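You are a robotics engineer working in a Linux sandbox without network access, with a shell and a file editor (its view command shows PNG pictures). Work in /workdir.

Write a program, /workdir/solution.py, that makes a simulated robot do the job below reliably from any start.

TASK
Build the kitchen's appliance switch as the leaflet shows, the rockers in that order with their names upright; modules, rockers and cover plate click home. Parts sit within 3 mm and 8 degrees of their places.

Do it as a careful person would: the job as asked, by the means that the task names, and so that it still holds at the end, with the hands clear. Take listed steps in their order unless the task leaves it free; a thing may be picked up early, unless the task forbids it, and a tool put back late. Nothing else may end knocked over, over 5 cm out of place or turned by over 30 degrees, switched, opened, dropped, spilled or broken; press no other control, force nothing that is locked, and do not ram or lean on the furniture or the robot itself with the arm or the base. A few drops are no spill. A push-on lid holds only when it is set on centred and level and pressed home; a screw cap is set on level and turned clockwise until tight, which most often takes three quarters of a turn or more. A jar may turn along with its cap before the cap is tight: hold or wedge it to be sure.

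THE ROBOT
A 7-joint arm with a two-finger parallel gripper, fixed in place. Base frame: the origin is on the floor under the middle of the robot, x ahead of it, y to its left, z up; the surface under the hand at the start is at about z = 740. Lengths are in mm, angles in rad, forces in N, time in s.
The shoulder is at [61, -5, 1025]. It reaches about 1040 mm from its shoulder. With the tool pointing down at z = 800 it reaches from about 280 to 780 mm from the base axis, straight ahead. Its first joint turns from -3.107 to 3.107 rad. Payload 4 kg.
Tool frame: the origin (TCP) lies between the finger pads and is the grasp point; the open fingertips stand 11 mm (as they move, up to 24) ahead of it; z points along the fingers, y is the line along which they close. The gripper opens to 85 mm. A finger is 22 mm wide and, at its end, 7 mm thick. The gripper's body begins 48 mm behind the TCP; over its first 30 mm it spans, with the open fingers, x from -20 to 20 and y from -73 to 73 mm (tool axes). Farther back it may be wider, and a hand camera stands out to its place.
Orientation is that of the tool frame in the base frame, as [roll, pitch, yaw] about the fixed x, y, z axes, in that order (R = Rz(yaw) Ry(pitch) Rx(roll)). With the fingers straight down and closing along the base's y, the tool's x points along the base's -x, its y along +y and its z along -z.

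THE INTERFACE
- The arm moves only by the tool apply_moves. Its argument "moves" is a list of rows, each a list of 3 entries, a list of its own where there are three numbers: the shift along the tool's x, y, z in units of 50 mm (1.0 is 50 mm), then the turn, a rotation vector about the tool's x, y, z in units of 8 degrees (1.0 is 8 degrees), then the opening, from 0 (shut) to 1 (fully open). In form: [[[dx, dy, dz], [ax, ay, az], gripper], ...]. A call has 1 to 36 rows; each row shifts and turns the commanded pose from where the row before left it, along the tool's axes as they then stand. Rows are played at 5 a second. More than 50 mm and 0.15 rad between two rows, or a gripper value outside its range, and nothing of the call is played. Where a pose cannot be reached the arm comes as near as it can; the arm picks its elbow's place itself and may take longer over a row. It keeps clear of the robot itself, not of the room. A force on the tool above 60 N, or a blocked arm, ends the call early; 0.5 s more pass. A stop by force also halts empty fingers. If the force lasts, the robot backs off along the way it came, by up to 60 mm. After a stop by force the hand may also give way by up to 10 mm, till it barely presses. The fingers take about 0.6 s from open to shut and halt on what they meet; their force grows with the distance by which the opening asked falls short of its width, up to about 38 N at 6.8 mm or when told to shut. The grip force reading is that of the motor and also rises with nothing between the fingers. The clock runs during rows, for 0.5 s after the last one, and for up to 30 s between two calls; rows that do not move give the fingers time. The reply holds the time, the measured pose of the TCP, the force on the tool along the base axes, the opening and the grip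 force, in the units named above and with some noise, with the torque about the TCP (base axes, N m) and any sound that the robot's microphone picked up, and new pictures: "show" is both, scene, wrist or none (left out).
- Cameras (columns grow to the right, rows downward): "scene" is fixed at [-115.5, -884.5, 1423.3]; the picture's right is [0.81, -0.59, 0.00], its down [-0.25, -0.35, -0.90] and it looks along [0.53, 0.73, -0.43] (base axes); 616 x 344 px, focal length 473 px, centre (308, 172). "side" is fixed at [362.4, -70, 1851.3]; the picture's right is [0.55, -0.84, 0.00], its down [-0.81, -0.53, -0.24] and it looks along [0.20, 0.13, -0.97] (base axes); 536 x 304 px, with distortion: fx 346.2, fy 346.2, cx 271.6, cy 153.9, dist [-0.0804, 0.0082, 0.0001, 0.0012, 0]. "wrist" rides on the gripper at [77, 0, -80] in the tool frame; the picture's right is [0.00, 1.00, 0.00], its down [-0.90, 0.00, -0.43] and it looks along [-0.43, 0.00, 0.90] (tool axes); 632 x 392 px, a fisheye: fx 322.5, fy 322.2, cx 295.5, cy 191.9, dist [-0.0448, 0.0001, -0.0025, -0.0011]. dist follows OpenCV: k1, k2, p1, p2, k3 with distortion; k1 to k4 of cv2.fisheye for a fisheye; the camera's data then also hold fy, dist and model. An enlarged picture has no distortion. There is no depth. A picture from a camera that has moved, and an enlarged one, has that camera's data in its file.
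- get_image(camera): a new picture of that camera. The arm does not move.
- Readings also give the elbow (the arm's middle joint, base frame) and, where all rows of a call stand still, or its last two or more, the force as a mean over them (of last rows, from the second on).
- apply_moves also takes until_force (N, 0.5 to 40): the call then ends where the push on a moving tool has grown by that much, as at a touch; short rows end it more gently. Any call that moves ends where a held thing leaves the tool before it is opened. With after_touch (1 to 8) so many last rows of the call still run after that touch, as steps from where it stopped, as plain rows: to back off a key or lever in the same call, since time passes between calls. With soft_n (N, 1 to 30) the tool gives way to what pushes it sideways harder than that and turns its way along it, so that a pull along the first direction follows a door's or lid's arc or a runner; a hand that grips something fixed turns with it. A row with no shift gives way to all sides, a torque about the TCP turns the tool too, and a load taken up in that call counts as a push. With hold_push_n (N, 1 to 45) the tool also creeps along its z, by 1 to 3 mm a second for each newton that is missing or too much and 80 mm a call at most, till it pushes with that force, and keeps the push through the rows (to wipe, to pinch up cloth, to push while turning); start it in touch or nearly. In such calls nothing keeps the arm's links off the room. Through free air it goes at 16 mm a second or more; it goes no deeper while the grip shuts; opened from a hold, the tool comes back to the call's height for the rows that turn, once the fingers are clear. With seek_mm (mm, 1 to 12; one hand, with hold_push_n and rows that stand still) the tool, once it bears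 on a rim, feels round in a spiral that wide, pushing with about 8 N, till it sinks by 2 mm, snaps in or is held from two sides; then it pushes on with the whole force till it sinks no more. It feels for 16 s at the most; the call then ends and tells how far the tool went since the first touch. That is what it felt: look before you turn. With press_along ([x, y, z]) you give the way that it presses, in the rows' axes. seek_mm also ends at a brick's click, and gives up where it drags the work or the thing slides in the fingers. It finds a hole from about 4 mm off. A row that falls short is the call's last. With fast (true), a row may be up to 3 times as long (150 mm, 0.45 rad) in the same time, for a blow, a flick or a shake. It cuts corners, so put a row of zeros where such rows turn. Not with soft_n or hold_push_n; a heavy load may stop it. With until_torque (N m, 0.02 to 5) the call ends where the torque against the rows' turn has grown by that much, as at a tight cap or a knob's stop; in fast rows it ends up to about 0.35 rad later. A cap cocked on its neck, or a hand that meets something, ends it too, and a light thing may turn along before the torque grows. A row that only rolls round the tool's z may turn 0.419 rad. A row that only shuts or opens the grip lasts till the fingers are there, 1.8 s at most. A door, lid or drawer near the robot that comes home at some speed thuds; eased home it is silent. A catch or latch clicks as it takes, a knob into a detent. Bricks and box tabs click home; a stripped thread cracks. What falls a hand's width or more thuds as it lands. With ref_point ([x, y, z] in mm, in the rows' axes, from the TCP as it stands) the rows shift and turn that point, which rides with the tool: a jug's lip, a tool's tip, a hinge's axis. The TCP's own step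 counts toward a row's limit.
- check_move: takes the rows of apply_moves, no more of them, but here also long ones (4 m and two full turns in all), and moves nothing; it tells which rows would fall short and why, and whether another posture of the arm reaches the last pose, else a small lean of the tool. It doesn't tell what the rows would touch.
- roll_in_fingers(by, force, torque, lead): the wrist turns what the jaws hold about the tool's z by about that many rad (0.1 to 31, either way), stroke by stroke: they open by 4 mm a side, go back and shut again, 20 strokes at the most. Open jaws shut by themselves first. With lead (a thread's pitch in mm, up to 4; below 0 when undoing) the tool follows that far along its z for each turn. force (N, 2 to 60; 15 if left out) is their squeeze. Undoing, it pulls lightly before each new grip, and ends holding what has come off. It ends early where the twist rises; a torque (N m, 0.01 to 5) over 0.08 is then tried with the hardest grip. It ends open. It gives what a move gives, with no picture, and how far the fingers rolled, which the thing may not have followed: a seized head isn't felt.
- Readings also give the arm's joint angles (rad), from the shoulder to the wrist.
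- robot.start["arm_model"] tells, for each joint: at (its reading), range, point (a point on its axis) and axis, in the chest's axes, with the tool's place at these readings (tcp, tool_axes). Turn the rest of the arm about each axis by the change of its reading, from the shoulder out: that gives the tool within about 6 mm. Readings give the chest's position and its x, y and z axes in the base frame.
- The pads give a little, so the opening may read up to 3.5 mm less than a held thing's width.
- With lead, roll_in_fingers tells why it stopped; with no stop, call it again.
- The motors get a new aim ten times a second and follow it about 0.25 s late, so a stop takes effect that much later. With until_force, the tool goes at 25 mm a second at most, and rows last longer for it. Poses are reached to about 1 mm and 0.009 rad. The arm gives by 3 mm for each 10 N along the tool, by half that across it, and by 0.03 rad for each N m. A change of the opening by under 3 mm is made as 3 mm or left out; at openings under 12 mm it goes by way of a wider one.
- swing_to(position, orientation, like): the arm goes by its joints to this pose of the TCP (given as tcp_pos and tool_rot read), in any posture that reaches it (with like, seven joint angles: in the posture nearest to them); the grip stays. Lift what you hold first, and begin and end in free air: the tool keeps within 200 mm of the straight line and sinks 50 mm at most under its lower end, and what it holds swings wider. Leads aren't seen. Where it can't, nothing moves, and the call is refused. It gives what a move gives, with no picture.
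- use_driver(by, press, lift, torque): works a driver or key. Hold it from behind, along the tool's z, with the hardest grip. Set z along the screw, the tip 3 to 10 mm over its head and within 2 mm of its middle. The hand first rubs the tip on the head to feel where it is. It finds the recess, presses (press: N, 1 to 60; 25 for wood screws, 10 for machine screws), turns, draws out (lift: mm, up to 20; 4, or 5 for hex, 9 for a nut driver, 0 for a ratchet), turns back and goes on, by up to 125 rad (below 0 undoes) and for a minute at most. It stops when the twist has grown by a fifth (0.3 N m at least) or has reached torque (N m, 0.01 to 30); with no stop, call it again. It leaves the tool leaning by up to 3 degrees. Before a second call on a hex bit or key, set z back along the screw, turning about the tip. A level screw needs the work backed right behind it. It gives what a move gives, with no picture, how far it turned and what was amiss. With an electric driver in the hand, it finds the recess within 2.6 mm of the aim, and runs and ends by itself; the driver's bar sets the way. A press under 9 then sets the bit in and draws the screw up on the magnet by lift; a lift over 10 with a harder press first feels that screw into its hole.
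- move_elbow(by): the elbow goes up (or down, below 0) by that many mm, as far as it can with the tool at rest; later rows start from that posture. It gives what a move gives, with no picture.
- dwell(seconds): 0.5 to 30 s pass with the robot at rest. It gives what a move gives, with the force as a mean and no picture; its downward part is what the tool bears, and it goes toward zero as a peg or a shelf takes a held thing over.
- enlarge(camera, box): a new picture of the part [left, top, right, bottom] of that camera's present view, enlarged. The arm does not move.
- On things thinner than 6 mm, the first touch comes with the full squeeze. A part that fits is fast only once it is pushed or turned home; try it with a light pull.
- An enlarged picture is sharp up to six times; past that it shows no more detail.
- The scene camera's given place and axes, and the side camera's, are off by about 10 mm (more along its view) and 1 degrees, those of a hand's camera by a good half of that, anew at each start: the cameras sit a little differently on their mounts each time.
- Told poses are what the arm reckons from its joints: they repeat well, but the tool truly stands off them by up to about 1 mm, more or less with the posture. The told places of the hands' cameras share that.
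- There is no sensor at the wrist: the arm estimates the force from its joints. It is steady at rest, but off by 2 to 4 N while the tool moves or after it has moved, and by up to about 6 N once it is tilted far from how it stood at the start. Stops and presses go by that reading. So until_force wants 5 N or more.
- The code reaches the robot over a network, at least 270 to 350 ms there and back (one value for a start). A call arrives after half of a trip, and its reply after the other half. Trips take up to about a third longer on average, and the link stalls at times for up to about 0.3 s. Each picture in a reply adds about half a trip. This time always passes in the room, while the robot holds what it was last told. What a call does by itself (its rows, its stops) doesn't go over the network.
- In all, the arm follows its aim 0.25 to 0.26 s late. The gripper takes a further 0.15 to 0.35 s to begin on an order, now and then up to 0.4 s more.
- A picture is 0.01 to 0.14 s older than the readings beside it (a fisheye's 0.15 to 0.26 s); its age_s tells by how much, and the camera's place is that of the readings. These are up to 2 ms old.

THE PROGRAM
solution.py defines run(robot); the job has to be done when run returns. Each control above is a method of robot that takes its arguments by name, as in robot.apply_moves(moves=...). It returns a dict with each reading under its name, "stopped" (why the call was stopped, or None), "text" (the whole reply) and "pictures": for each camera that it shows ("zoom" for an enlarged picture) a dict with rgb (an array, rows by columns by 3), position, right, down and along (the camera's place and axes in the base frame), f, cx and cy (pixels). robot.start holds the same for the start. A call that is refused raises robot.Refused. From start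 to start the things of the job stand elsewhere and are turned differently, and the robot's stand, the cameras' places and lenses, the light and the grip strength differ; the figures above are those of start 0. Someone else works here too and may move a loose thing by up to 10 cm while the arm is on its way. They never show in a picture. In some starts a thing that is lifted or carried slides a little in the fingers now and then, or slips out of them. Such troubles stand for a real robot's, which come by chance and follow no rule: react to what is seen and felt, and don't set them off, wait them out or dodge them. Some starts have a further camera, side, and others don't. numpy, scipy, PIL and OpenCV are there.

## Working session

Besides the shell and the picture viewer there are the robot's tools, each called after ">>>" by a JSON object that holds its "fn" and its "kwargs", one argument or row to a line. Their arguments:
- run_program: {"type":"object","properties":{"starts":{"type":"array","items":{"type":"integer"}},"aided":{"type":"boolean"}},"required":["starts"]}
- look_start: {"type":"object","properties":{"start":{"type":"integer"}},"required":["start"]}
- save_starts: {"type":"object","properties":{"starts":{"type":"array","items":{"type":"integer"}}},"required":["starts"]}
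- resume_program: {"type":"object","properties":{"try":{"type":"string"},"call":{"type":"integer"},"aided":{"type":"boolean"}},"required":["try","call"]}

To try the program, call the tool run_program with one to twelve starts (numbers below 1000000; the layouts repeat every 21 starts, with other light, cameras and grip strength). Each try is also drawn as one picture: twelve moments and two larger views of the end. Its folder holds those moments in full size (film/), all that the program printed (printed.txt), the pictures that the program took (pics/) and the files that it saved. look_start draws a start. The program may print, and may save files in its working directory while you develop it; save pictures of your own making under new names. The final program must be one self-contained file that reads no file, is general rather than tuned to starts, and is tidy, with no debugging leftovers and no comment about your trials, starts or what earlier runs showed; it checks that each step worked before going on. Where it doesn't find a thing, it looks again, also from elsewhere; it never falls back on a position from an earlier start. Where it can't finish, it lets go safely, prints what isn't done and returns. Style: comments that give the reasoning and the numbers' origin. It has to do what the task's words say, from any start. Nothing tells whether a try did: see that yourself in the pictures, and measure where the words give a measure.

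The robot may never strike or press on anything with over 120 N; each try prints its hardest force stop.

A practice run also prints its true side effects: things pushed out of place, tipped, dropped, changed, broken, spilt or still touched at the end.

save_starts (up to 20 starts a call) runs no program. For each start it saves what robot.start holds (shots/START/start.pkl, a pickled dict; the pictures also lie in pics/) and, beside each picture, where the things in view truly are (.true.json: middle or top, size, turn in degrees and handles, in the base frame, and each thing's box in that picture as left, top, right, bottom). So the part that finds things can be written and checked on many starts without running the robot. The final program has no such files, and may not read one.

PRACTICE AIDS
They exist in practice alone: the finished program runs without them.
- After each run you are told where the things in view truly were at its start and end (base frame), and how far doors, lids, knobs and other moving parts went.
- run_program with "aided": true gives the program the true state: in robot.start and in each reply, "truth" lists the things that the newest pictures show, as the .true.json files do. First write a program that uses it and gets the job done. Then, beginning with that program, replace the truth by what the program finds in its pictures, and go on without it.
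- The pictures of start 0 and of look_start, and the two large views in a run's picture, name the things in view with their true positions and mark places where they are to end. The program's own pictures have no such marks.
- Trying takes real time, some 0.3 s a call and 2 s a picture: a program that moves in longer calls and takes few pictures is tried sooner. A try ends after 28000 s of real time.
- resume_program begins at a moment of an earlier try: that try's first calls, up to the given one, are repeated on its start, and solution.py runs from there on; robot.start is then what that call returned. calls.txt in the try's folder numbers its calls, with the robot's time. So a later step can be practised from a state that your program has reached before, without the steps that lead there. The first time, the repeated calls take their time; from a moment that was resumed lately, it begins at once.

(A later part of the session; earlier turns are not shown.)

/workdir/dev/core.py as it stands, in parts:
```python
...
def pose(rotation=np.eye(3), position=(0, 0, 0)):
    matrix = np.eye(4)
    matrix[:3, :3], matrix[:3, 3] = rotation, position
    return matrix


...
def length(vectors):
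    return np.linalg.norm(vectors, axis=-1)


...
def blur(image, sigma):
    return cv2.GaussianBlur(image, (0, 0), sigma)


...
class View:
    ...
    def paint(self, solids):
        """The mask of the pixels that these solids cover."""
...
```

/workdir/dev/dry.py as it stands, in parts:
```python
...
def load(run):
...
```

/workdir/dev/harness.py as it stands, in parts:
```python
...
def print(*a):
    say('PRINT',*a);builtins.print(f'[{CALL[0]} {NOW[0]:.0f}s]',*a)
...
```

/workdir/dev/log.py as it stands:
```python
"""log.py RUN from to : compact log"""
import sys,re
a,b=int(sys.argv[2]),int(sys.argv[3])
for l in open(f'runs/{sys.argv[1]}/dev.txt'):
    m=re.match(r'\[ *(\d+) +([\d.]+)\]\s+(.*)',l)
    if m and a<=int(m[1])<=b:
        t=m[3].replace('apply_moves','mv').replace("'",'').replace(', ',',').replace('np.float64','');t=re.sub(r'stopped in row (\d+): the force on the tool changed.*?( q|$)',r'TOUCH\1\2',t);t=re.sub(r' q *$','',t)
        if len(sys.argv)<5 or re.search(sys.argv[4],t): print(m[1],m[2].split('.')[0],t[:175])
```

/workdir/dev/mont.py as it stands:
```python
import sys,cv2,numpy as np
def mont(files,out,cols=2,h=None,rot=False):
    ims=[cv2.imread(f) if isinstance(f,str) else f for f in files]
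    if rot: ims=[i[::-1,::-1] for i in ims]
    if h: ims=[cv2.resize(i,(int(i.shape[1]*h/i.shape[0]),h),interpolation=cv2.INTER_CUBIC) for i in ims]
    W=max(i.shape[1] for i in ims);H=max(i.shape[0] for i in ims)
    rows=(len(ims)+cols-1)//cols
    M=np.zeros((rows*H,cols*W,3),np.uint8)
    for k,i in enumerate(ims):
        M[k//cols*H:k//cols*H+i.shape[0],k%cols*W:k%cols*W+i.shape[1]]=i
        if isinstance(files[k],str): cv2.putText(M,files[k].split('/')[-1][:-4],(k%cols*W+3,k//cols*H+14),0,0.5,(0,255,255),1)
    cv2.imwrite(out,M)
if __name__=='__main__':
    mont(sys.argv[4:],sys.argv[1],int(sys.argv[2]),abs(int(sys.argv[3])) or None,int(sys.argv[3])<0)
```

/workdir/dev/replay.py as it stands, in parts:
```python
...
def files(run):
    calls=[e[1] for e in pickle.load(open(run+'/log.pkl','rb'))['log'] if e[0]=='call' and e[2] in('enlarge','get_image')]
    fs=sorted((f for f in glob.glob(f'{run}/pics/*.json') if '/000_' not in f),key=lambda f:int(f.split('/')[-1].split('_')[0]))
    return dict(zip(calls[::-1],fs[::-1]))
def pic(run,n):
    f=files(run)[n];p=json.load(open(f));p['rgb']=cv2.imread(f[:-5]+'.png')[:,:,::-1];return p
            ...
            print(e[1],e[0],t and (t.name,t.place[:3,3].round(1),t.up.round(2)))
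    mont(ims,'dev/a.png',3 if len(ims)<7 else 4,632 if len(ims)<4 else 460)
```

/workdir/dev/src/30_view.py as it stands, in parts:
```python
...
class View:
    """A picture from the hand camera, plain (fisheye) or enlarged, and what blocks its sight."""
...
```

>>> {"fn": "run_program", "kwargs": {
  "starts": [13,14,15,16,17,18,19,20]
}}

```text
start 13: the program ran to its end; ended at 945 s after 546 calls; force stops 0; side effects: none; picture: runs/016_start13/film.png
truly, at the start (base frame, mm): grid frame middle [651.0, -349.0, 744.0], turned 35.0 degrees; switch module middle [518.0, 86.0, 752.0], turned 95.0 degrees; switch module middle [577.0, -58.0, 752.0], turned 8.0 degrees; switch module middle [429.0, -212.0, 752.0], turned -22.0 degrees; switch module middle [834.0, -2.0, 752.0], turned -11.0 degrees; switch module middle [505.0, -81.0, 752.0], turned 35.0 degrees; red hob rocker middle [539.0, 385.0, 746.0], turned -116.0 degrees; orange oven rocker middle [569.0, 229.0, 746.0], turned 10.0 degrees; blue fridge rocker middle [668.0, 338.0, 746.0], turned -30.0 degrees; green washer rocker middle [556.0, 461.0, 746.0], turned 25.0 degrees; yellow hood rocker middle [726.0, 404.0, 746.0], turned 153.0 degrees; steel cover plate middle [823.0, 228.0, 750.0], turned 89.0 degrees; appliance switch leaflet middle [359.0, 116.0, 873.0], turned 89.0 degrees
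truly, at the end (base frame, mm): grid frame middle [650.0, 120.0, 796.0], turned 90.0 degrees; switch module middle [650.0, 70.0, 794.0], turned 90.0 degrees; switch module middle [650.0, 145.0, 794.0], turned 90.0 degrees; switch module middle [650.0, 170.0, 794.0], turned -90.0 degrees; switch module middle [650.0, 95.0, 794.0], turned -90.0 degrees; switch module middle [650.0, 120.0, 794.0], turned -90.0 degrees; red hob rocker middle [650.0, 70.0, 815.0], turned 90.0 degrees; orange oven rocker middle [650.0, 95.0, 815.0], turned 90.0 degrees; blue fridge rocker middle [650.0, 120.0, 815.0], turned 90.0 degrees; green washer rocker middle [650.0, 145.0, 815.0], turned 90.0 degrees; yellow hood rocker middle [650.0, 170.0, 815.0], turned 90.0 degrees; steel cover plate middle [650.0, 120.0, 802.0], turned 90.0 degrees; appliance switch leaflet middle [359.0, 116.0, 873.0], turned 89.0 degrees
[203 360s] Trying again: the fingers did not close on the module.
[546 944s] The switch is built.
calls 546 t 944.5 cpu 95

start 14: the program ran to its end; ended at 905 s after 495 calls; force stops 0; side effects: none; picture: runs/016_start14/film.png
truly, at the start (base frame, mm): grid frame middle [709.0, -179.0, 744.0], turned 83.0 degrees; switch module middle [837.0, -120.0, 752.0], turned 102.0 degrees; switch module middle [531.0, -207.0, 752.0], turned -174.0 degrees; switch module middle [501.0, -121.0, 752.0], turned 100.0 degrees; switch module middle [452.0, -305.0, 752.0], turned 141.0 degrees; switch module middle [540.0, -369.0, 752.0], turned -41.0 degrees; red hob rocker middle [736.0, 66.0, 746.0], turned -38.0 degrees; orange oven rocker middle [634.0, 349.0, 746.0], turned 75.0 degrees; blue fridge rocker middle [372.0, 413.0, 746.0], turned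 35.0 degrees; green washer rocker middle [452.0, 207.0, 746.0], turned -43.0 degrees; yellow hood rocker middle [510.0, 118.0, 746.0], turned 31.0 degrees; steel cover plate middle [590.0, 243.0, 750.0], turned -166.0 degrees; appliance switch leaflet middle [308.0, 48.0, 873.0], turned 88.0 degrees
truly, at the end (base frame, mm): grid frame middle [600.0, 70.0, 796.0], turned 90.0 degrees; switch module middle [600.0, 70.0, 794.0], turned -90.0 degrees; switch module middle [600.0, 45.0, 794.0], turned -90.0 degrees; switch module middle [600.0, 20.0, 794.0], turned 90.0 degrees; switch module middle [600.0, 95.0, 794.0], turned -90.0 degrees; switch module middle [600.0, 120.0, 794.0], turned -90.0 degrees; red hob rocker middle [600.0, 20.0, 815.0], turned 90.0 degrees; orange oven rocker middle [600.0, 45.0, 815.0], turned 90.0 degrees; blue fridge rocker middle [600.0, 70.0, 815.0], turned 90.0 degrees; green washer rocker middle [600.0, 95.0, 815.0], turned 90.0 degrees; yellow hood rocker middle [600.0, 120.0, 815.0], turned 90.0 degrees; steel cover plate middle [600.0, 70.0, 802.0], turned 90.0 degrees; appliance switch leaflet middle [308.0, 48.0, 873.0], turned 88.0 degrees
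[222 418s] Trying again: the arm did not get there (stopped in row 21: the held thing left the tool; the commanded pose is now the measured one).
[340 629s] Trying again: the arm did not get there (stopped in row 13: the held thing left the tool; the commanded pose is now the measured one).
[495 904s] The switch is built.
calls 495 t 904.5 cpu 87

start 15: the program ran to its end; ended at 934 s after 543 calls; force stops 0; side effects: none; picture: runs/016_start15/film.png
truly, at the start (base frame, mm): grid frame middle [533.0, 517.0, 744.0], turned -13.0 degrees; switch module middle [804.0, 391.0, 752.0], turned -27.0 degrees; switch module middle [679.0, 620.0, 752.0], turned 169.0 degrees; switch module middle [490.0, 419.0, 752.0], turned 121.0 degrees; switch module middle [686.0, 428.0, 752.0], turned -76.0 degrees; switch module middle [429.0, 239.0, 752.0], turned 27.0 degrees; red hob rocker middle [704.0, 149.0, 746.0], turned 48.0 degrees; orange oven rocker middle [604.0, -212.0, 746.0], turned 55.0 degrees; blue fridge rocker middle [462.0, -1.0, 746.0], turned -42.0 degrees; green washer rocker middle [552.0, -135.0, 746.0], turned 89.0 degrees; yellow hood rocker middle [665.0, -125.0, 746.0], turned 160.0 degrees; steel cover plate middle [424.0, 122.0, 750.0], turned -31.0 degrees
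truly, at the end (base frame, mm): grid frame middle [600.0, 180.0, 796.0], turned -90.0 degrees; switch module middle [600.0, 180.0, 794.0], turned -90.0 degrees; switch module middle [600.0, 130.0, 794.0], turned 90.0 degrees; switch module middle [600.0, 230.0, 794.0], turned 90.0 degrees; switch module middle [600.0, 205.0, 794.0], turned -90.0 degrees; switch module middle [600.0, 155.0, 794.0], turned 90.0 degrees; red hob rocker middle [600.0, 230.0, 815.0], turned -90.0 degrees; orange oven rocker middle [600.0, 205.0, 815.0], turned -91.0 degrees; blue fridge rocker middle [600.0, 180.0, 815.0], turned -90.0 degrees; green washer rocker middle [600.0, 155.0, 815.0], turned -90.0 degrees; yellow hood rocker middle [600.0, 130.0, 815.0], turned -90.0 degrees; steel cover plate middle [600.0, 180.0, 802.0], turned -90.0 degrees; appliance switch leaflet middle [868.0, 102.0, 873.0], turned -91.0 degrees
[84 158s] Trying again: the arm did not get there (stopped in row 1: the held thing left the tool; the commanded pose is now the measured one).
[182 321s] Trying again: the arm did not get there (stopped in row 6: the held thing left the tool; the commanded pose is now the measured one).
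[405 705s] Trying again: the arm did not get there (stopped in row 16: the held thing left the tool; the commanded pose is now the measured one).
[490 845s] Trying again: the arm did not get there (stopped in row 1: the held thing left the tool; the commanded pose is now the measured one).
[543 933s] The switch is built.
calls 543 t 933.4 cpu 88

start 16: the program ran to its end; ended at 822 s after 467 calls; force stops 0; side effects: none; picture: runs/016_start16/film.png
truly, at the start (base frame, mm): grid frame middle [719.0, -185.0, 744.0], turned -85.0 degrees; switch module middle [553.0, -497.0, 752.0], turned -110.0 degrees; switch module middle [491.0, -380.0, 752.0], turned 0.0 degrees; switch module middle [479.0, -94.0, 752.0], turned 180.0 degrees; switch module middle [724.0, -340.0, 752.0], turned -8.0 degrees; switch module middle [551.0, -215.0, 752.0], turned 94.0 degrees; red hob rocker middle [502.0, 113.0, 746.0], turned 76.0 degrees; orange oven rocker middle [466.0, -21.0, 746.0], turned -53.0 degrees; blue fridge rocker middle [608.0, 168.0, 746.0], turned -3.0 degrees; green washer rocker middle [516.0, 363.0, 746.0], turned 71.0 degrees; yellow hood rocker middle [572.0, 118.0, 746.0], turned 98.0 degrees; steel cover plate middle [733.0, 103.0, 750.0], turned -22.0 degrees; appliance switch leaflet middle [322.0, -18.0, 873.0], turned 89.0 degrees
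truly, at the end (base frame, mm): grid frame middle [600.0, -30.0, 796.0], turned -90.0 degrees; switch module middle [600.0, 20.0, 794.0], turned -90.0 degrees; switch module middle [600.0, -5.0, 794.0], turned 90.0 degrees; switch module middle [600.0, -55.0, 794.0], turned -90.0 degrees; switch module middle [600.0, -30.0, 794.0], turned 90.0 degrees; switch module middle [600.0, -80.0, 794.0], turned 90.0 degrees; red hob rocker middle [600.0, -80.0, 815.0], turned 89.0 degrees; orange oven rocker middle [600.0, -55.0, 815.0], turned 90.0 degrees; blue fridge rocker middle [600.0, -30.0, 815.0], turned 90.0 degrees; green washer rocker middle [600.0, -5.0, 815.0], turned 90.0 degrees; yellow hood rocker middle [600.0, 20.0, 815.0], turned 90.0 degrees; steel cover plate middle [600.0, -30.0, 802.0], turned -90.0 degrees; appliance switch leaflet middle [322.0, -18.0, 873.0], turned 89.0 degrees
[467 822s] The switch is built.
calls 467 t 821.8 cpu 85

start 17: the program ran to its end; ended at 871 s after 498 calls; force stops 0; side effects: none; picture: runs/016_start17/film.png
truly, at the start (base frame, mm): grid frame middle [686.0, -276.0, 744.0], turned 106.0 degrees; switch module middle [801.0, -75.0, 752.0], turned 120.0 degrees; switch module middle [561.0, -328.0, 752.0], turned -137.0 degrees; switch module middle [384.0, -201.0, 752.0], turned -124.0 degrees; switch module middle [415.0, -320.0, 752.0], turned 112.0 degrees; switch module middle [532.0, -133.0, 752.0], turned -72.0 degrees; red hob rocker middle [736.0, 95.0, 746.0], turned -156.0 degrees; orange oven rocker middle [638.0, 479.0, 746.0], turned 55.0 degrees; blue fridge rocker middle [562.0, 242.0, 746.0], turned 16.0 degrees; green washer rocker middle [464.0, 341.0, 746.0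], turned 134.0 degrees; yellow hood rocker middle [477.0, 134.0, 746.0], turned -49.0 degrees; steel cover plate middle [805.0, 231.0, 750.0], turned 75.0 degrees
truly, at the end (base frame, mm): grid frame middle [600.0, 70.0, 796.0], turned 90.0 degrees; switch module middle [600.0, 45.0, 794.0], turned 90.0 degrees; switch module middle [600.0, 95.0, 794.0], turned -90.0 degrees; switch module middle [600.0, 70.0, 794.0], turned -90.0 degrees; switch module middle [600.0, 120.0, 794.0], turned 90.0 degrees; switch module middle [600.0, 20.0, 794.0], turned -90.0 degrees; red hob rocker middle [600.0, 20.0, 815.0], turned 90.0 degrees; orange oven rocker middle [600.0, 45.0, 815.0], turned 90.0 degrees; blue fridge rocker middle [600.0, 70.0, 815.0], turned 90.0 degrees; green washer rocker middle [600.0, 95.0, 815.0], turned 90.0 degrees; yellow hood rocker middle [600.0, 120.0, 815.0], turned 90.0 degrees; steel cover plate middle [600.0, 70.0, 802.0], turned 90.0 degrees; appliance switch leaflet middle [304.0, 73.0, 873.0], turned 90.0 degrees
[498 870s] The switch is built.
calls 498 t 870.0 cpu 80

start 18: the program ran to its end; ended at 84 s after 35 calls; force stops 0; side effects: none; picture: runs/016_start18/film.png
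truly, at the start (base frame, mm): grid frame middle [615.0, -95.0, 744.0], turned -91.0 degrees; switch module middle [697.0, -14.0, 752.0], turned -176.0 degrees; switch module middle [722.0, 115.0, 752.0], turned -51.0 degrees; switch module middle [522.0, -82.0, 752.0], turned -68.0 degrees; switch module middle [456.0, -246.0, 752.0], turned 167.0 degrees; switch module middle [519.0, 86.0, 752.0], turned 168.0 degrees; red hob rocker middle [416.0, 385.0, 746.0], turned 7.0 degrees; orange oven rocker middle [587.0, 555.0, 746.0], turned -127.0 degrees; blue fridge rocker middle [792.0, 362.0, 746.0], turned 163.0 degrees; green washer rocker middle [738.0, 271.0, 746.0], turned -77.0 degrees; yellow hood rocker middle [730.0, 430.0, 746.0], turned 32.0 degrees; steel cover plate middle [500.0, 486.0, 750.0], turned 97.0 degrees; appliance switch leaflet middle [347.0, 120.0, 873.0], turned 85.0 degrees
truly, at the end (base frame, mm): grid frame middle [615.0, -95.0, 744.0], turned -91.0 degrees; switch module middle [697.0, -14.0, 752.0], turned -176.0 degrees; switch module middle [722.0, 115.0, 752.0], turned -51.0 degrees; switch module middle [522.0, -82.0, 752.0], turned -68.0 degrees; switch module middle [456.0, -246.0, 752.0], turned 167.0 degrees; switch module middle [519.0, 86.0, 752.0], turned 168.0 degrees; red hob rocker middle [416.0, 385.0, 746.0], turned 7.0 degrees; orange oven rocker middle [587.0, 555.0, 746.0], turned -127.0 degrees; blue fridge rocker middle [792.0, 362.0, 746.0], turned 163.0 degrees; green washer rocker middle [738.0, 271.0, 746.0], turned -77.0 degrees; yellow hood rocker middle [730.0, 430.0, 746.0], turned 32.0 degrees; steel cover plate middle [500.0, 486.0, 750.0], turned 97.0 degrees
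[34 81s] Giving up: the box is nowhere to be seen.
[35 83s] Not done: frame, modules, rockers, cover.
calls 35 t 83.4 cpu 2

start 19: the program ran to its end; ended at 918 s after 516 calls; force stops 0; side effects: none; picture: runs/016_start19/film.png
truly, at the start (base frame, mm): grid frame middle [496.0, 348.0, 744.0], turned -87.0 degrees; switch module middle [476.0, 511.0, 752.0], turned -170.0 degrees; switch module middle [531.0, 199.0, 752.0], turned 55.0 degrees; switch module middle [605.0, 318.0, 752.0], turned 64.0 degrees; switch module middle [725.0, 137.0, 752.0], turned -135.0 degrees; switch module middle [708.0, 216.0, 752.0], turned 45.0 degrees; red hob rocker middle [678.0, -48.0, 746.0], turned 171.0 degrees; orange oven rocker middle [560.0, -204.0, 746.0], turned -93.0 degrees; blue fridge rocker middle [476.0, -111.0, 746.0], turned -137.0 degrees; green washer rocker middle [653.0, -273.0, 746.0], turned -43.0 degrees; yellow hood rocker middle [709.0, 6.0, 746.0], turned -138.0 degrees; steel cover plate middle [459.0, 69.0, 750.0], turned -50.0 degrees
truly, at the end (base frame, mm): grid frame middle [600.0, 80.0, 796.0], turned -90.0 degrees; switch module middle [600.0, 30.0, 794.0], turned 90.0 degrees; switch module middle [600.0, 80.0, 794.0], turned 90.0 degrees; switch module middle [600.0, 105.0, 794.0], turned 90.0 degrees; switch module middle [601.0, 130.0, 794.0], turned -90.0 degrees; switch module middle [600.0, 55.0, 794.0], turned 90.0 degrees; red hob rocker middle [601.0, 130.0, 815.0], turned -90.0 degrees; orange oven rocker middle [600.0, 105.0, 815.0], turned -90.0 degrees; blue fridge rocker middle [600.0, 80.0, 815.0], turned -90.0 degrees; green washer rocker middle [600.0, 55.0, 815.0], turned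 -90.0 degrees; yellow hood rocker middle [600.0, 30.0, 815.0], turned -90.0 degrees; steel cover plate middle [600.0, 80.0, 802.0], turned -90.0 degrees; appliance switch leaflet middle [896.0, 70.0, 873.0], turned -90.0 degrees
[516 917s] The switch is built.
calls 516 t 917.3 cpu 86

start 20: the program ran to its end; ended at 922 s after 519 calls; force stops 0; side effects: none; picture: runs/016_start20/film.png
truly, at the start (base frame, mm): grid frame middle [451.0, 547.0, 744.0], turned 136.0 degrees; switch module middle [713.0, 319.0, 752.0], turned 157.0 degrees; switch module middle [450.0, 240.0, 752.0], turned 147.0 degrees; switch module middle [740.0, 219.0, 752.0], turned 39.0 degrees; switch module middle [488.0, 388.0, 752.0], turned 76.0 degrees; switch module middle [649.0, 395.0, 752.0], turned 48.0 degrees; red hob rocker middle [659.0, -237.0, 746.0], turned -31.0 degrees; orange oven rocker middle [573.0, 14.0, 746.0], turned -160.0 degrees; blue fridge rocker middle [758.0, -195.0, 746.0], turned -95.0 degrees; green washer rocker middle [725.0, -2.0, 746.0], turned -123.0 degrees; yellow hood rocker middle [509.0, 23.0, 746.0], turned 122.0 degrees; steel cover plate middle [519.0, -82.0, 750.0], turned 161.0 degrees
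truly, at the end (base frame, mm): grid frame middle [601.0, 180.0, 796.0], turned 90.0 degrees; switch module middle [601.0, 130.0, 794.0], turned 90.0 degrees; switch module middle [601.0, 230.0, 794.0], turned 90.0 degrees; switch module middle [601.0, 155.0, 794.0], turned 90.0 degrees; switch module middle [601.0, 180.0, 794.0], turned 90.0 degrees; switch module middle [601.0, 205.0, 794.0], turned 90.0 degrees; red hob rocker middle [601.0, 230.0, 815.0], turned -90.0 degrees; orange oven rocker middle [601.0, 205.0, 815.0], turned -90.0 degrees; blue fridge rocker middle [601.0, 180.0, 815.0], turned -90.0 degrees; green washer rocker middle [601.0, 155.0, 815.0], turned -90.0 degrees; yellow hood rocker middle [601.0, 130.0, 815.0], turned -91.0 degrees; steel cover plate middle [600.0, 180.0, 802.0], turned -90.0 degrees; appliance switch leaflet middle [890.0, 168.0, 873.0], turned -90.0 degrees
[519 922s] The switch is built.
calls 519 t 921.7 cpu 85
```

```bash
cd /workdir && python dev/log.py 016_start18 0 40 'scan|recog' | head -20; ls runs/016_start18/pics | head -40 | tr '\n' ' '; cat > /tmp/u.py <<'E'
import pickle,sys,time;sys.path.insert(0,'dev')
from replay import *
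run='runs/016_start18';D=pickle.load(open(run+'/log.pkl','rb'));ims=[]
for e in D['log']:
    if e[0]=='scan':
        w=e[2];v=View(pic(run,e[1]),w['mount'],w['tool'],w['gap'])
        ims+=[v.rgb[:,:,::-1].astype(np.uint8),np.repeat(((v.foreign+1)*127).astype(np.uint8)[...,None],3,2)]
mont(ims[:6],'dev/a.png',2,632)
E
python /tmp/u.py
```

```text
2 5 scan 0 -> 0 0.04
4 9 scan 0 -> 0 0.04
6 15 scan 0 -> 0 0.03
8 20 scan 0 -> 0 0.04
10 24 scan 0 -> 0 0.03
12 29 scan 0 -> 0 0.03
14 33 scan 0 -> 0 0.03
16 37 scan 0 -> 0 0.03
18 41 scan 0 -> 0 0.03
20 46 scan 0 -> 0 0.03
24 55 scan 0 -> 0 0.03
29 68 scan 0 -> 0 0.03
34 81 scan 0 -> 0 0.03
000_scene.json 000_scene.png 000_side.json 000_side.png 000_wrist.json 000_wrist.png 003_wrist.json 003_wrist.png 005_wrist.json 005_wrist.png 008_wrist.json 008_wrist.png 011_wrist.json 011_wrist.png 013_wrist.json 013_wrist.png 016_wrist.json 016_wrist.png 018_wrist.json 018_wrist.png 021_wrist.json 021_wrist.png 023_wrist.json 023_wrist.png 026_wrist.json 026_wrist.png 031_wrist.json 031_wrist.png 037_wrist.json 037_wrist.png 043_wrist.json 043_wrist.png 
```

View /workdir/dev/a.png

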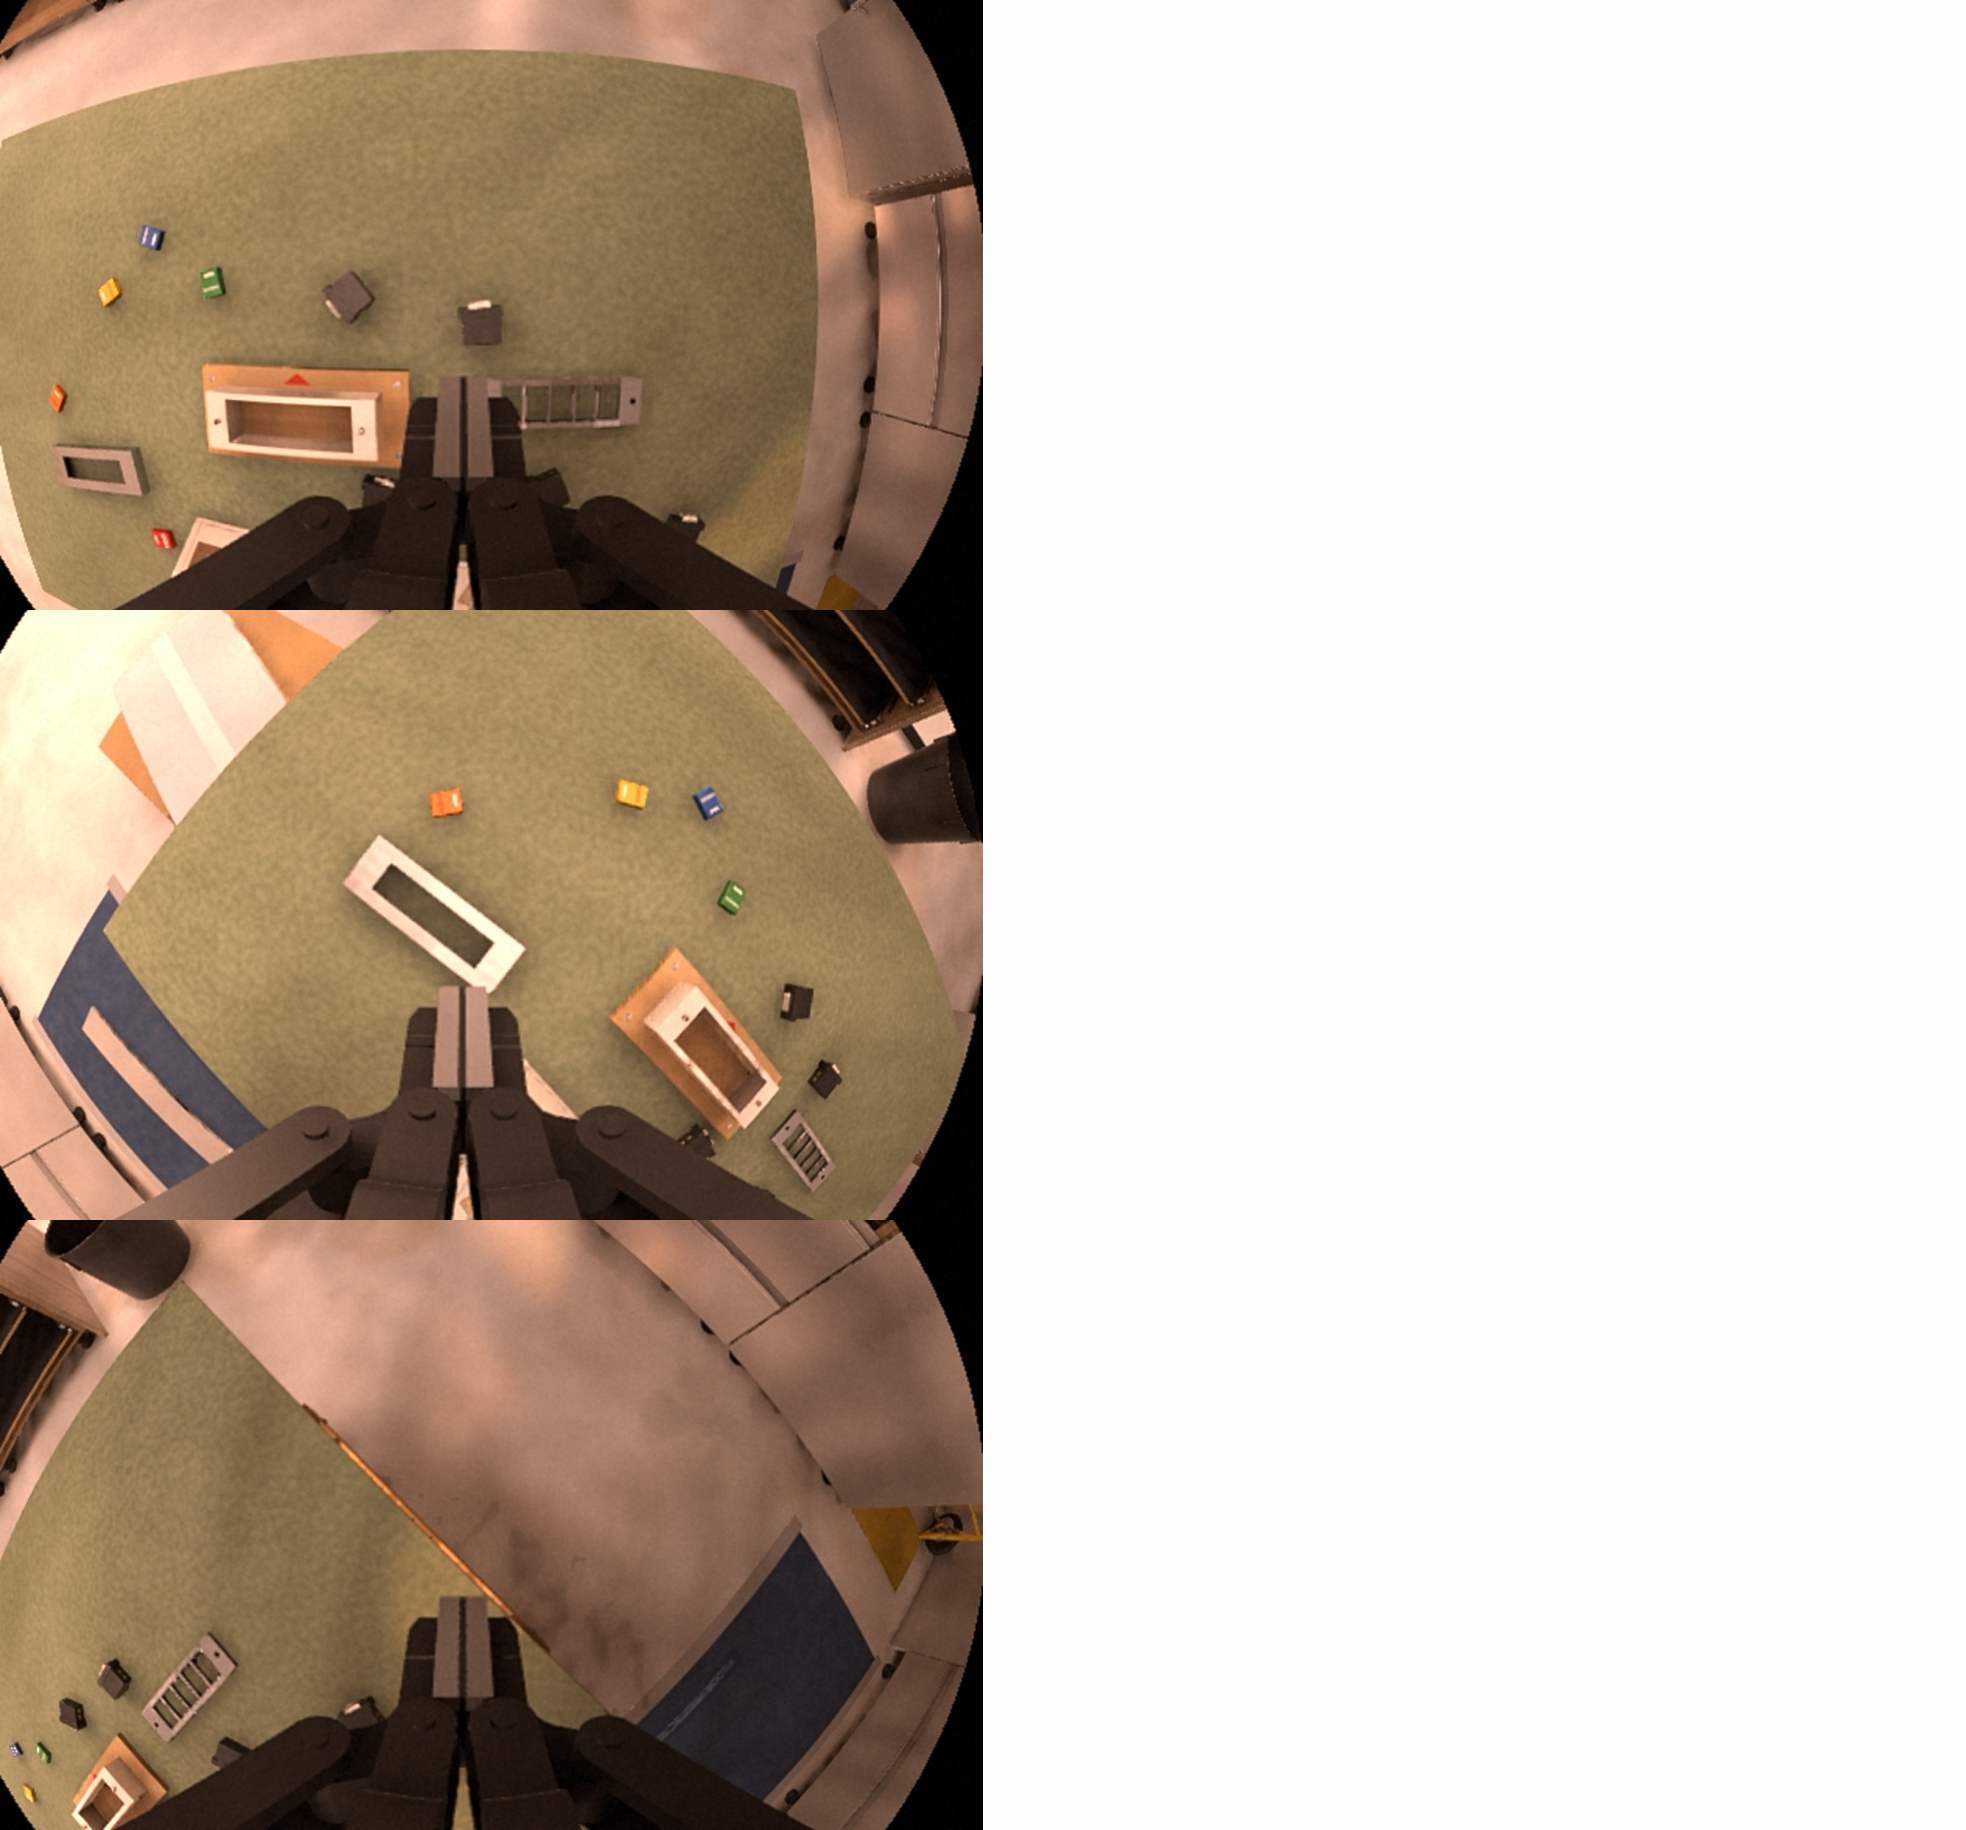

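>>> {"fn": "save_starts", "kwargs": {
  "starts": [100,101,102,103,104,105,106,107,108,109,110,111,112,113,114,115,116,117,118,119]
}}

```text
shots/100: start.pkl, pics/000_scene.true.json, pics/000_wrist.true.json, pics/000_side.true.json
shots/101: start.pkl, pics/000_scene.true.json, pics/000_wrist.true.json, pics/000_side.true.json
shots/102: start.pkl, pics/000_scene.true.json, pics/000_wrist.true.json, pics/000_side.true.json
shots/103: start.pkl, pics/000_scene.true.json, pics/000_wrist.true.json, pics/000_side.true.json
shots/104: start.pkl, pics/000_scene.true.json, pics/000_wrist.true.json, pics/000_side.true.json
shots/105: start.pkl, pics/000_scene.true.json, pics/000_wrist.true.json, pics/000_side.true.json
shots/106: start.pkl, pics/000_scene.true.json, pics/000_wrist.true.json, pics/000_side.true.json
shots/107: start.pkl, pics/000_scene.true.json, pics/000_wrist.true.json, pics/000_side.true.json
shots/108: start.pkl, pics/000_scene.true.json, pics/000_wrist.true.json, pics/000_side.true.json
shots/109: start.pkl, pics/000_scene.true.json, pics/000_wrist.true.json, pics/000_side.true.json
shots/110: start.pkl, pics/000_scene.true.json, pics/000_wrist.true.json, pics/000_side.true.json
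shots/111: start.pkl, pics/000_scene.true.json, pics/000_wrist.true.json, pics/000_side.true.json
shots/112: start.pkl, pics/000_scene.true.json, pics/000_wrist.true.json, pics/000_side.true.json
shots/113: start.pkl, pics/000_scene.true.json, pics/000_wrist.true.json, pics/000_side.true.json
shots/114: start.pkl, pics/000_scene.true.json, pics/000_wrist.true.json, pics/000_side.true.json
shots/115: start.pkl, pics/000_scene.true.json, pics/000_wrist.true.json, pics/000_side.true.json
shots/116: start.pkl, pics/000_scene.true.json, pics/000_wrist.true.json, pics/000_side.true.json
shots/117: start.pkl, pics/000_scene.true.json, pics/000_wrist.true.json, pics/000_side.true.json
shots/118: start.pkl, pics/000_scene.true.json, pics/000_wrist.true.json, pics/000_side.true.json
shots/119: start.pkl, pics/000_scene.true.json, pics/000_wrist.true.json, pics/000_side.true.json
```

>>> {"fn": "save_starts", "kwargs": {
  "starts": [120,121,122,123,124,125,126,127,128,129,130,131,132,133,134,135,136,137,138,139]
}}

```text
shots/120: start.pkl, pics/000_scene.true.json, pics/000_wrist.true.json, pics/000_side.true.json
shots/121: start.pkl, pics/000_scene.true.json, pics/000_wrist.true.json, pics/000_side.true.json
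shots/122: start.pkl, pics/000_scene.true.json, pics/000_wrist.true.json, pics/000_side.true.json
shots/123: start.pkl, pics/000_scene.true.json, pics/000_wrist.true.json, pics/000_side.true.json
shots/124: start.pkl, pics/000_scene.true.json, pics/000_wrist.true.json, pics/000_side.true.json
shots/125: start.pkl, pics/000_scene.true.json, pics/000_wrist.true.json, pics/000_side.true.json
shots/126: start.pkl, pics/000_scene.true.json, pics/000_wrist.true.json, pics/000_side.true.json
shots/127: start.pkl, pics/000_scene.true.json, pics/000_wrist.true.json, pics/000_side.true.json
shots/128: start.pkl, pics/000_scene.true.json, pics/000_wrist.true.json, pics/000_side.true.json
shots/129: start.pkl, pics/000_scene.true.json, pics/000_wrist.true.json, pics/000_side.true.json
shots/130: start.pkl, pics/000_scene.true.json, pics/000_wrist.true.json, pics/000_side.true.json
shots/131: start.pkl, pics/000_scene.true.json, pics/000_wrist.true.json, pics/000_side.true.json
shots/132: start.pkl, pics/000_scene.true.json, pics/000_wrist.true.json, pics/000_side.true.json
shots/133: start.pkl, pics/000_scene.true.json, pics/000_wrist.true.json, pics/000_side.true.json
shots/134: start.pkl, pics/000_scene.true.json, pics/000_wrist.true.json, pics/000_side.true.json
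shots/135: start.pkl, pics/000_scene.true.json, pics/000_wrist.true.json, pics/000_side.true.json
shots/136: start.pkl, pics/000_scene.true.json, pics/000_wrist.true.json, pics/000_side.true.json
shots/137: start.pkl, pics/000_scene.true.json, pics/000_wrist.true.json, pics/000_side.true.json
shots/138: start.pkl, pics/000_scene.true.json, pics/000_wrist.true.json, pics/000_side.true.json
shots/139: start.pkl, pics/000_scene.true.json, pics/000_wrist.true.json, pics/000_side.true.json
```

```bash
cd /workdir && ls shots | tr '\n' ' '; ls shots/0 shots/0/pics; cat dev/mont.py
```

```text
0 1 10 100 101 102 103 104 105 106 107 108 109 11 110 111 112 113 114 115 116 117 118 119 12 120 121 122 123 124 125 126 127 128 129 13 130 131 132 133 134 135 136 137 138 139 14 15 16 17 18 19 2 20 21 22 23 3 4 5 6 7 8 9 shots/0:
pics
start.pkl

shots/0/pics:
000_scene.json
000_scene.png
000_scene.true.json
000_side.json
000_side.png
000_side.true.json
000_wrist.json
000_wrist.png
000_wrist.true.json
import sys,cv2,numpy as np
def mont(files,out,cols=2,h=None,rot=False):
    ims=[cv2.imread(f) if isinstance(f,str) else f for f in files]
    if rot: ims=[i[::-1,::-1] for i in ims]
    if h: ims=[cv2.resize(i,(int(i.shape[1]*h/i.shape[0]),h),interpolation=cv2.INTER_CUBIC) for i in ims]
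    W=max(i.shape[1] for i in ims);H=max(i.shape[0] for i in ims)
    rows=(len(ims)+cols-1)//cols
    M=np.zeros((rows*H,cols*W,3),np.uint8)
    for k,i in enumerate(ims):
        M[k//cols*H:k//cols*H+i.shape[0],k%cols*W:k%cols*W+i.shape[1]]=i
        if isinstance(files[k],str): cv2.putText(M,files[k].split('/')[-1][:-4],(k%cols*W+3,k//cols*H+14),0,0.5,(0,255,255),1)
    cv2.imwrite(out,M)
if __name__=='__main__':
    mont(sys.argv[4:],sys.argv[1],int(sys.argv[2]),abs(int(sys.argv[3])) or None,int(sys.argv[3])<0)
```

```bash
cd /workdir && python dev/mont.py dev/a.png 8 124 $(ls shots | sort -n | sed 's#.*#shots/&/pics/000_wrist.png#')
```

```text
(no output)
```

View /workdir/dev/a.png

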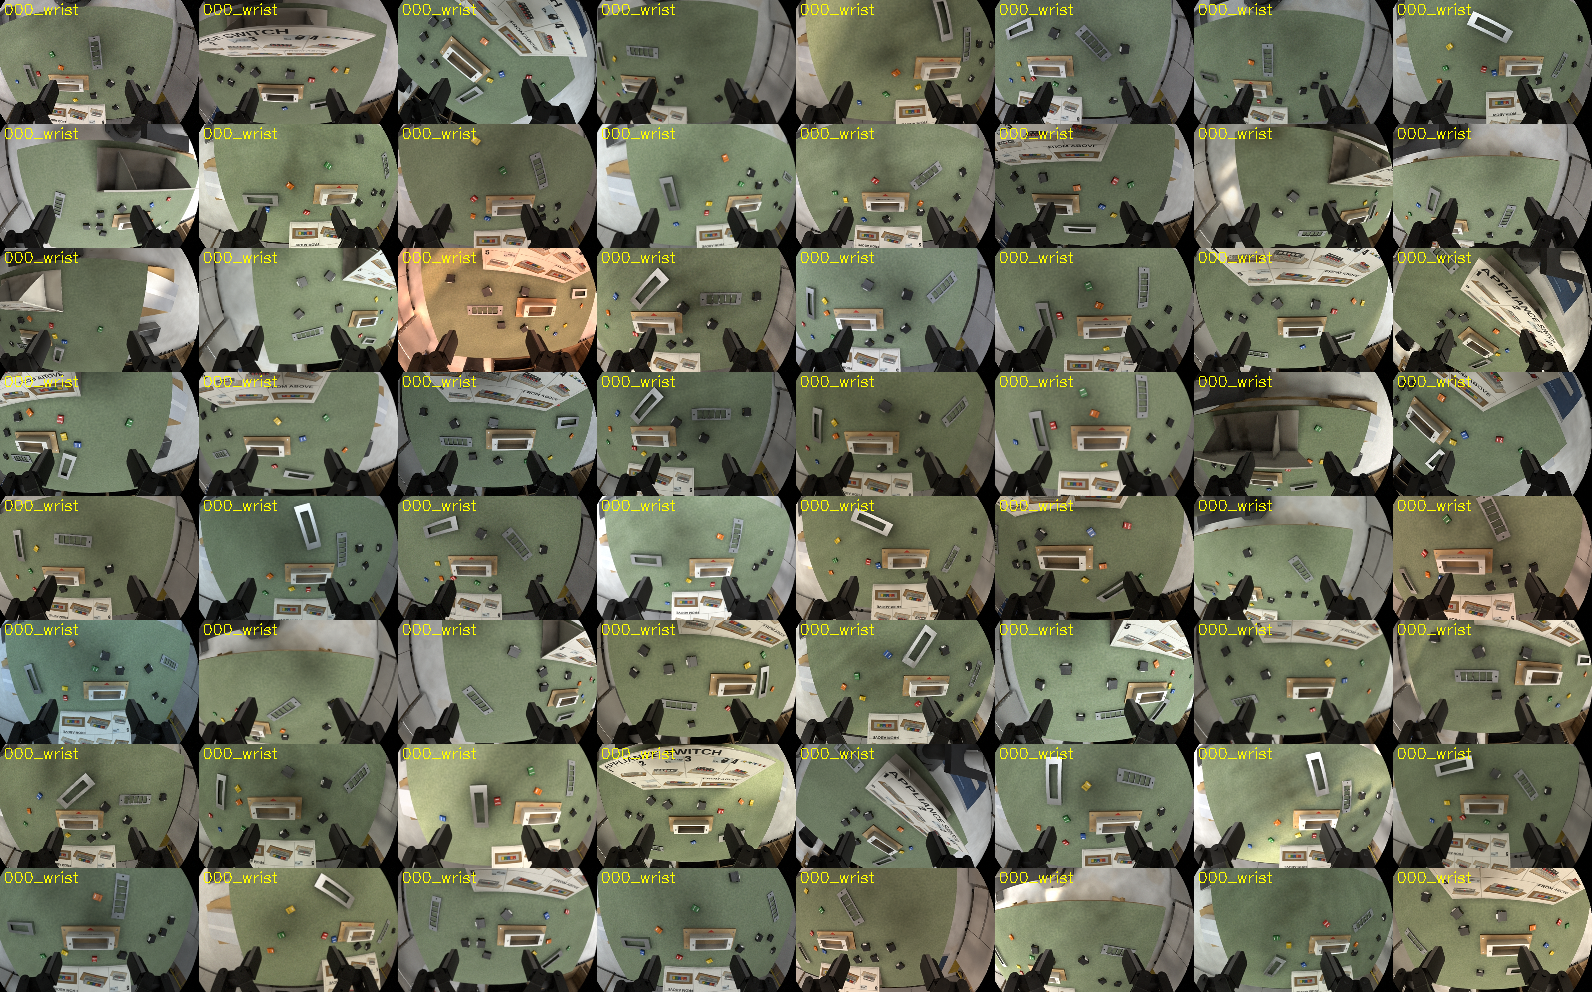

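```bash
cd /workdir && cat > dev/t_white.py <<'E'
import pickle,sys,glob;sys.path.insert(0,'dev')
from core import *
def chroma(rgb): l=np.log(rgb+3);return np.stack([l[...,1]-l[...,0],l[...,1]-l[...,2]],-1)
rows=[]
for n in sorted(int(d.split('/')[1]) for d in glob.glob('shots/*')):
    st=pickle.load(open(f'shots/{n}/start.pkl','rb'));tool=pose(Rotation.from_euler('xyz',st['tool_rot']).as_matrix(),st['tcp_pos'])
    v=View(st['pictures']['wrist'],np.eye(4),tool,st['finger_gap'])
    f=cv2.erode(v.paint(v.fingers).astype(np.uint8),np.ones((25,25),np.uint8))>0
    rgb=blur(v.rgb,2);c=chroma(rgb)
    fm=np.median(rgb[f],0)
    ok=(rgb.min(-1)>30)&(rgb.max(-1)<250)&~v.paint(v.fingers)
    H,xe,ye=np.histogram2d(c[ok][:,0],c[ok][:,1],np.arange(-.5,.9,.01));H=blur(H.astype(np.float32),1.5);i,j=np.unravel_index(H.argmax(),H.shape)
    t=np.array([xe[i],ye[j]])+.005
    lf=np.log(fm);cf=np.array([lf[1]-lf[0],lf[1]-lf[2]])
    rows.append((n,*t,*cf,*(t-cf),fm[1],np.median(rgb[ok&(length(c-t)<.04)][:,1])))
R=np.array(rows);np.set_printoptions(precision=2,suppress=True,linewidth=150)
print(R[np.argsort(R[:,1])][list(range(8))+list(range(-6,0))]);print(R.min(0),R.max(0),R.mean(0),R.std(0),sep='\n')
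E
python dev/t_white.py
```

```text
[[ 18.    -0.18   0.38  -0.41   0.35   0.22   0.02  31.72 140.75]
 [115.    -0.04   0.32  -0.21   0.25   0.17   0.07  25.35 114.7 ]
 [136.    -0.     0.3   -0.16   0.17   0.15   0.12  33.27 106.39]
 [139.     0.03   0.32  -0.11   0.22   0.14   0.1   34.42 137.77]
 [112.     0.04   0.31  -0.12   0.18   0.15   0.13  25.16 117.81]
 [  4.     0.04   0.3   -0.09   0.23   0.12   0.06  24.69 102.72]
 [ 10.     0.04   0.26  -0.1    0.2    0.14   0.06  22.75 104.75]
 [113.     0.04   0.3   -0.11   0.27   0.14   0.03  17.41 105.71]
 [  6.     0.13   0.21   0.     0.04   0.12   0.17  25.54 107.93]
 [  2.     0.14   0.2    0.03   0.06   0.11   0.14  21.73 126.29]
 [102.     0.15   0.19   0.04   0.08   0.1    0.11  17.33 109.11]
 [132.     0.15   0.19   0.05   0.02   0.1    0.17  22.26 105.87]
 [109.     0.17   0.2    0.07   0.05   0.09   0.14  20.77 109.13]
 [116.     0.25   0.13   0.19  -0.07   0.05   0.2   20.87 124.47]]
[ 0.   -0.18  0.13 -0.41 -0.07  0.05  0.01 17.33 97.01]
[139.     0.25   0.38   0.19   0.35   0.22   0.2   38.52 157.43]
[ 79.     0.08   0.25  -0.04   0.14   0.12   0.11  25.79 121.9 ]
[53.24  0.05  0.04  0.08  0.07  0.03  0.04  4.98 15.43]
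```

```bash
cd /workdir && cat > dev/t_white2.py <<'E'
import pickle,sys,glob;sys.path.insert(0,'dev')
from replay import *
def chroma(rgb): l=np.log(rgb+3);return np.stack([l[...,1]-l[...,0],l[...,1]-l[...,2]],-1)
np.set_printoptions(precision=2,suppress=True,linewidth=170)
for run in sys.argv[1:]:
    run='runs/'+run;D=pickle.load(open(run+'/log.pkl','rb'));rows=[]
    for e in D['log']:
        if e[0] in('scan','recognise'):
            w=e[2];v=View(pic(run,e[1]),w['mount'],w['tool'],w['gap'])
            rgb=blur(v.rgb,2);c=chroma(rgb);ok=(rgb.min(-1)>30)&(rgb.max(-1)<250)&~v.paint(v.fingers)
            H,xe,ye=np.histogram2d(c[ok][:,0],c[ok][:,1],np.arange(-.5,.9,.01));H=blur(H.astype(np.float32),1.5);i,j=np.unravel_index(H.argmax(),H.shape)
            f=cv2.erode(v.paint(v.fingers).astype(np.uint8),np.ones((25,25),np.uint8))>0
            lf=np.log(np.median(rgb[f],0)+1) if e[0]=='scan' else np.zeros(3)
            rows.append((e[0]=='scan',xe[i],ye[j],lf[1]-lf[0],lf[1]-lf[2]))
    R=np.array(rows);s=R[:,0]>0
    print(run);print(R[s][:22,1:].T);print(R[~s][:22,1:3].T)
E
python dev/t_white2.py 016_start18 013_start10 016_start13
```

```text
runs/016_start18
[[-0.19 -0.19 -0.31 -0.19 -0.19 -0.19 -0.19 -0.19 -0.19 -0.19 -0.32 -0.19 -0.3 ]
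 [ 0.38  0.38  0.19  0.37  0.37  0.37  0.37  0.37  0.37  0.38  0.2   0.38  0.18]
 [-0.41 -0.33 -0.41 -0.34 -0.42 -0.35 -0.38 -0.35 -0.4  -0.33 -0.43 -0.31 -0.42]
 [ 0.29  0.22  0.28  0.25  0.31  0.22  0.25  0.27  0.35  0.21  0.29  0.18  0.29]]
[]
runs/013_start10
[[ 0.03  0.03  0.03 -0.08  0.03  0.03  0.03  0.03  0.03  0.03  0.03  0.03  0.03  0.03  0.03  0.03  0.03  0.02  0.03  0.03  0.03  0.02]
 [ 0.25  0.25  0.26  0.06  0.25  0.25  0.25  0.25  0.25  0.25  0.25  0.25  0.25  0.25  0.25  0.25  0.25  0.25  0.25  0.25  0.25  0.25]
 [ 0.04 -0.17 -0.09 -0.15 -0.13 -0.12  0.04 -0.11 -0.16  0.04 -0.05 -0.09 -0.09 -0.07 -0.09 -0.08 -0.08 -0.1  -0.08 -0.08 -0.05 -0.07]
 [ 0.25  0.17  0.07  0.22  0.16  0.14  0.26  0.1   0.16  0.27  0.04  0.25  0.09  0.2   0.23  0.09  0.24  0.18  0.09  0.19  0.33  0.19]]
[[ 0.03  0.03  0.03 -0.08  0.03  0.02  0.02  0.02  0.03  0.02  0.03  0.03  0.03  0.03  0.03  0.03  0.02  0.03]
 [ 0.25  0.26  0.25  0.06  0.25  0.25  0.26  0.25  0.25  0.25  0.25  0.25  0.25  0.25  0.25  0.25  0.26  0.25]]
runs/016_start13
[[ 0.09  0.09  0.09 -0.03  0.09  0.09  0.08 -0.01  0.09  0.08  0.08  0.09  0.09  0.09  0.09  0.09  0.09  0.08  0.08  0.09  0.08  0.09]
 [ 0.23  0.23  0.23  0.04  0.23  0.23  0.23  0.02  0.23  0.23  0.23  0.23  0.23  0.23  0.23  0.23  0.23  0.23  0.23  0.23  0.23  0.23]
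 [-0.04 -0.03 -0.04 -0.03 -0.02 -0.02 -0.03 -0.04 -0.03 -0.02 -0.03 -0.02  0.01 -0.02 -0.03 -0.02 -0.02 -0.02 -0.   -0.01  0.03 -0.02]
 [ 0.05  0.05  0.05  0.09  0.09  0.08  0.03  0.06  0.04  0.06  0.06  0.04  0.17  0.04  0.07  0.15  0.05  0.14  0.13  0.06  0.24  0.04]]
[[ 0.09  0.09  0.09  0.09  0.09 -0.03  0.09  0.09  0.09  0.09  0.09  0.09  0.09  0.08  0.08  0.08  0.08  0.08]
 [ 0.23  0.23  0.23  0.23  0.23  0.04  0.23  0.23  0.23  0.23  0.23  0.23  0.23  0.23  0.23  0.23  0.23  0.23]]
numpy/_core/fromnumeric.py:3860: RuntimeWarning: Mean of empty slice.
  return _methods._mean(a, axis=axis, dtype=dtype,
numpy/_core/_methods.py:136: RuntimeWarning: invalid value encountered in divide
  ret = um.true_divide(
```

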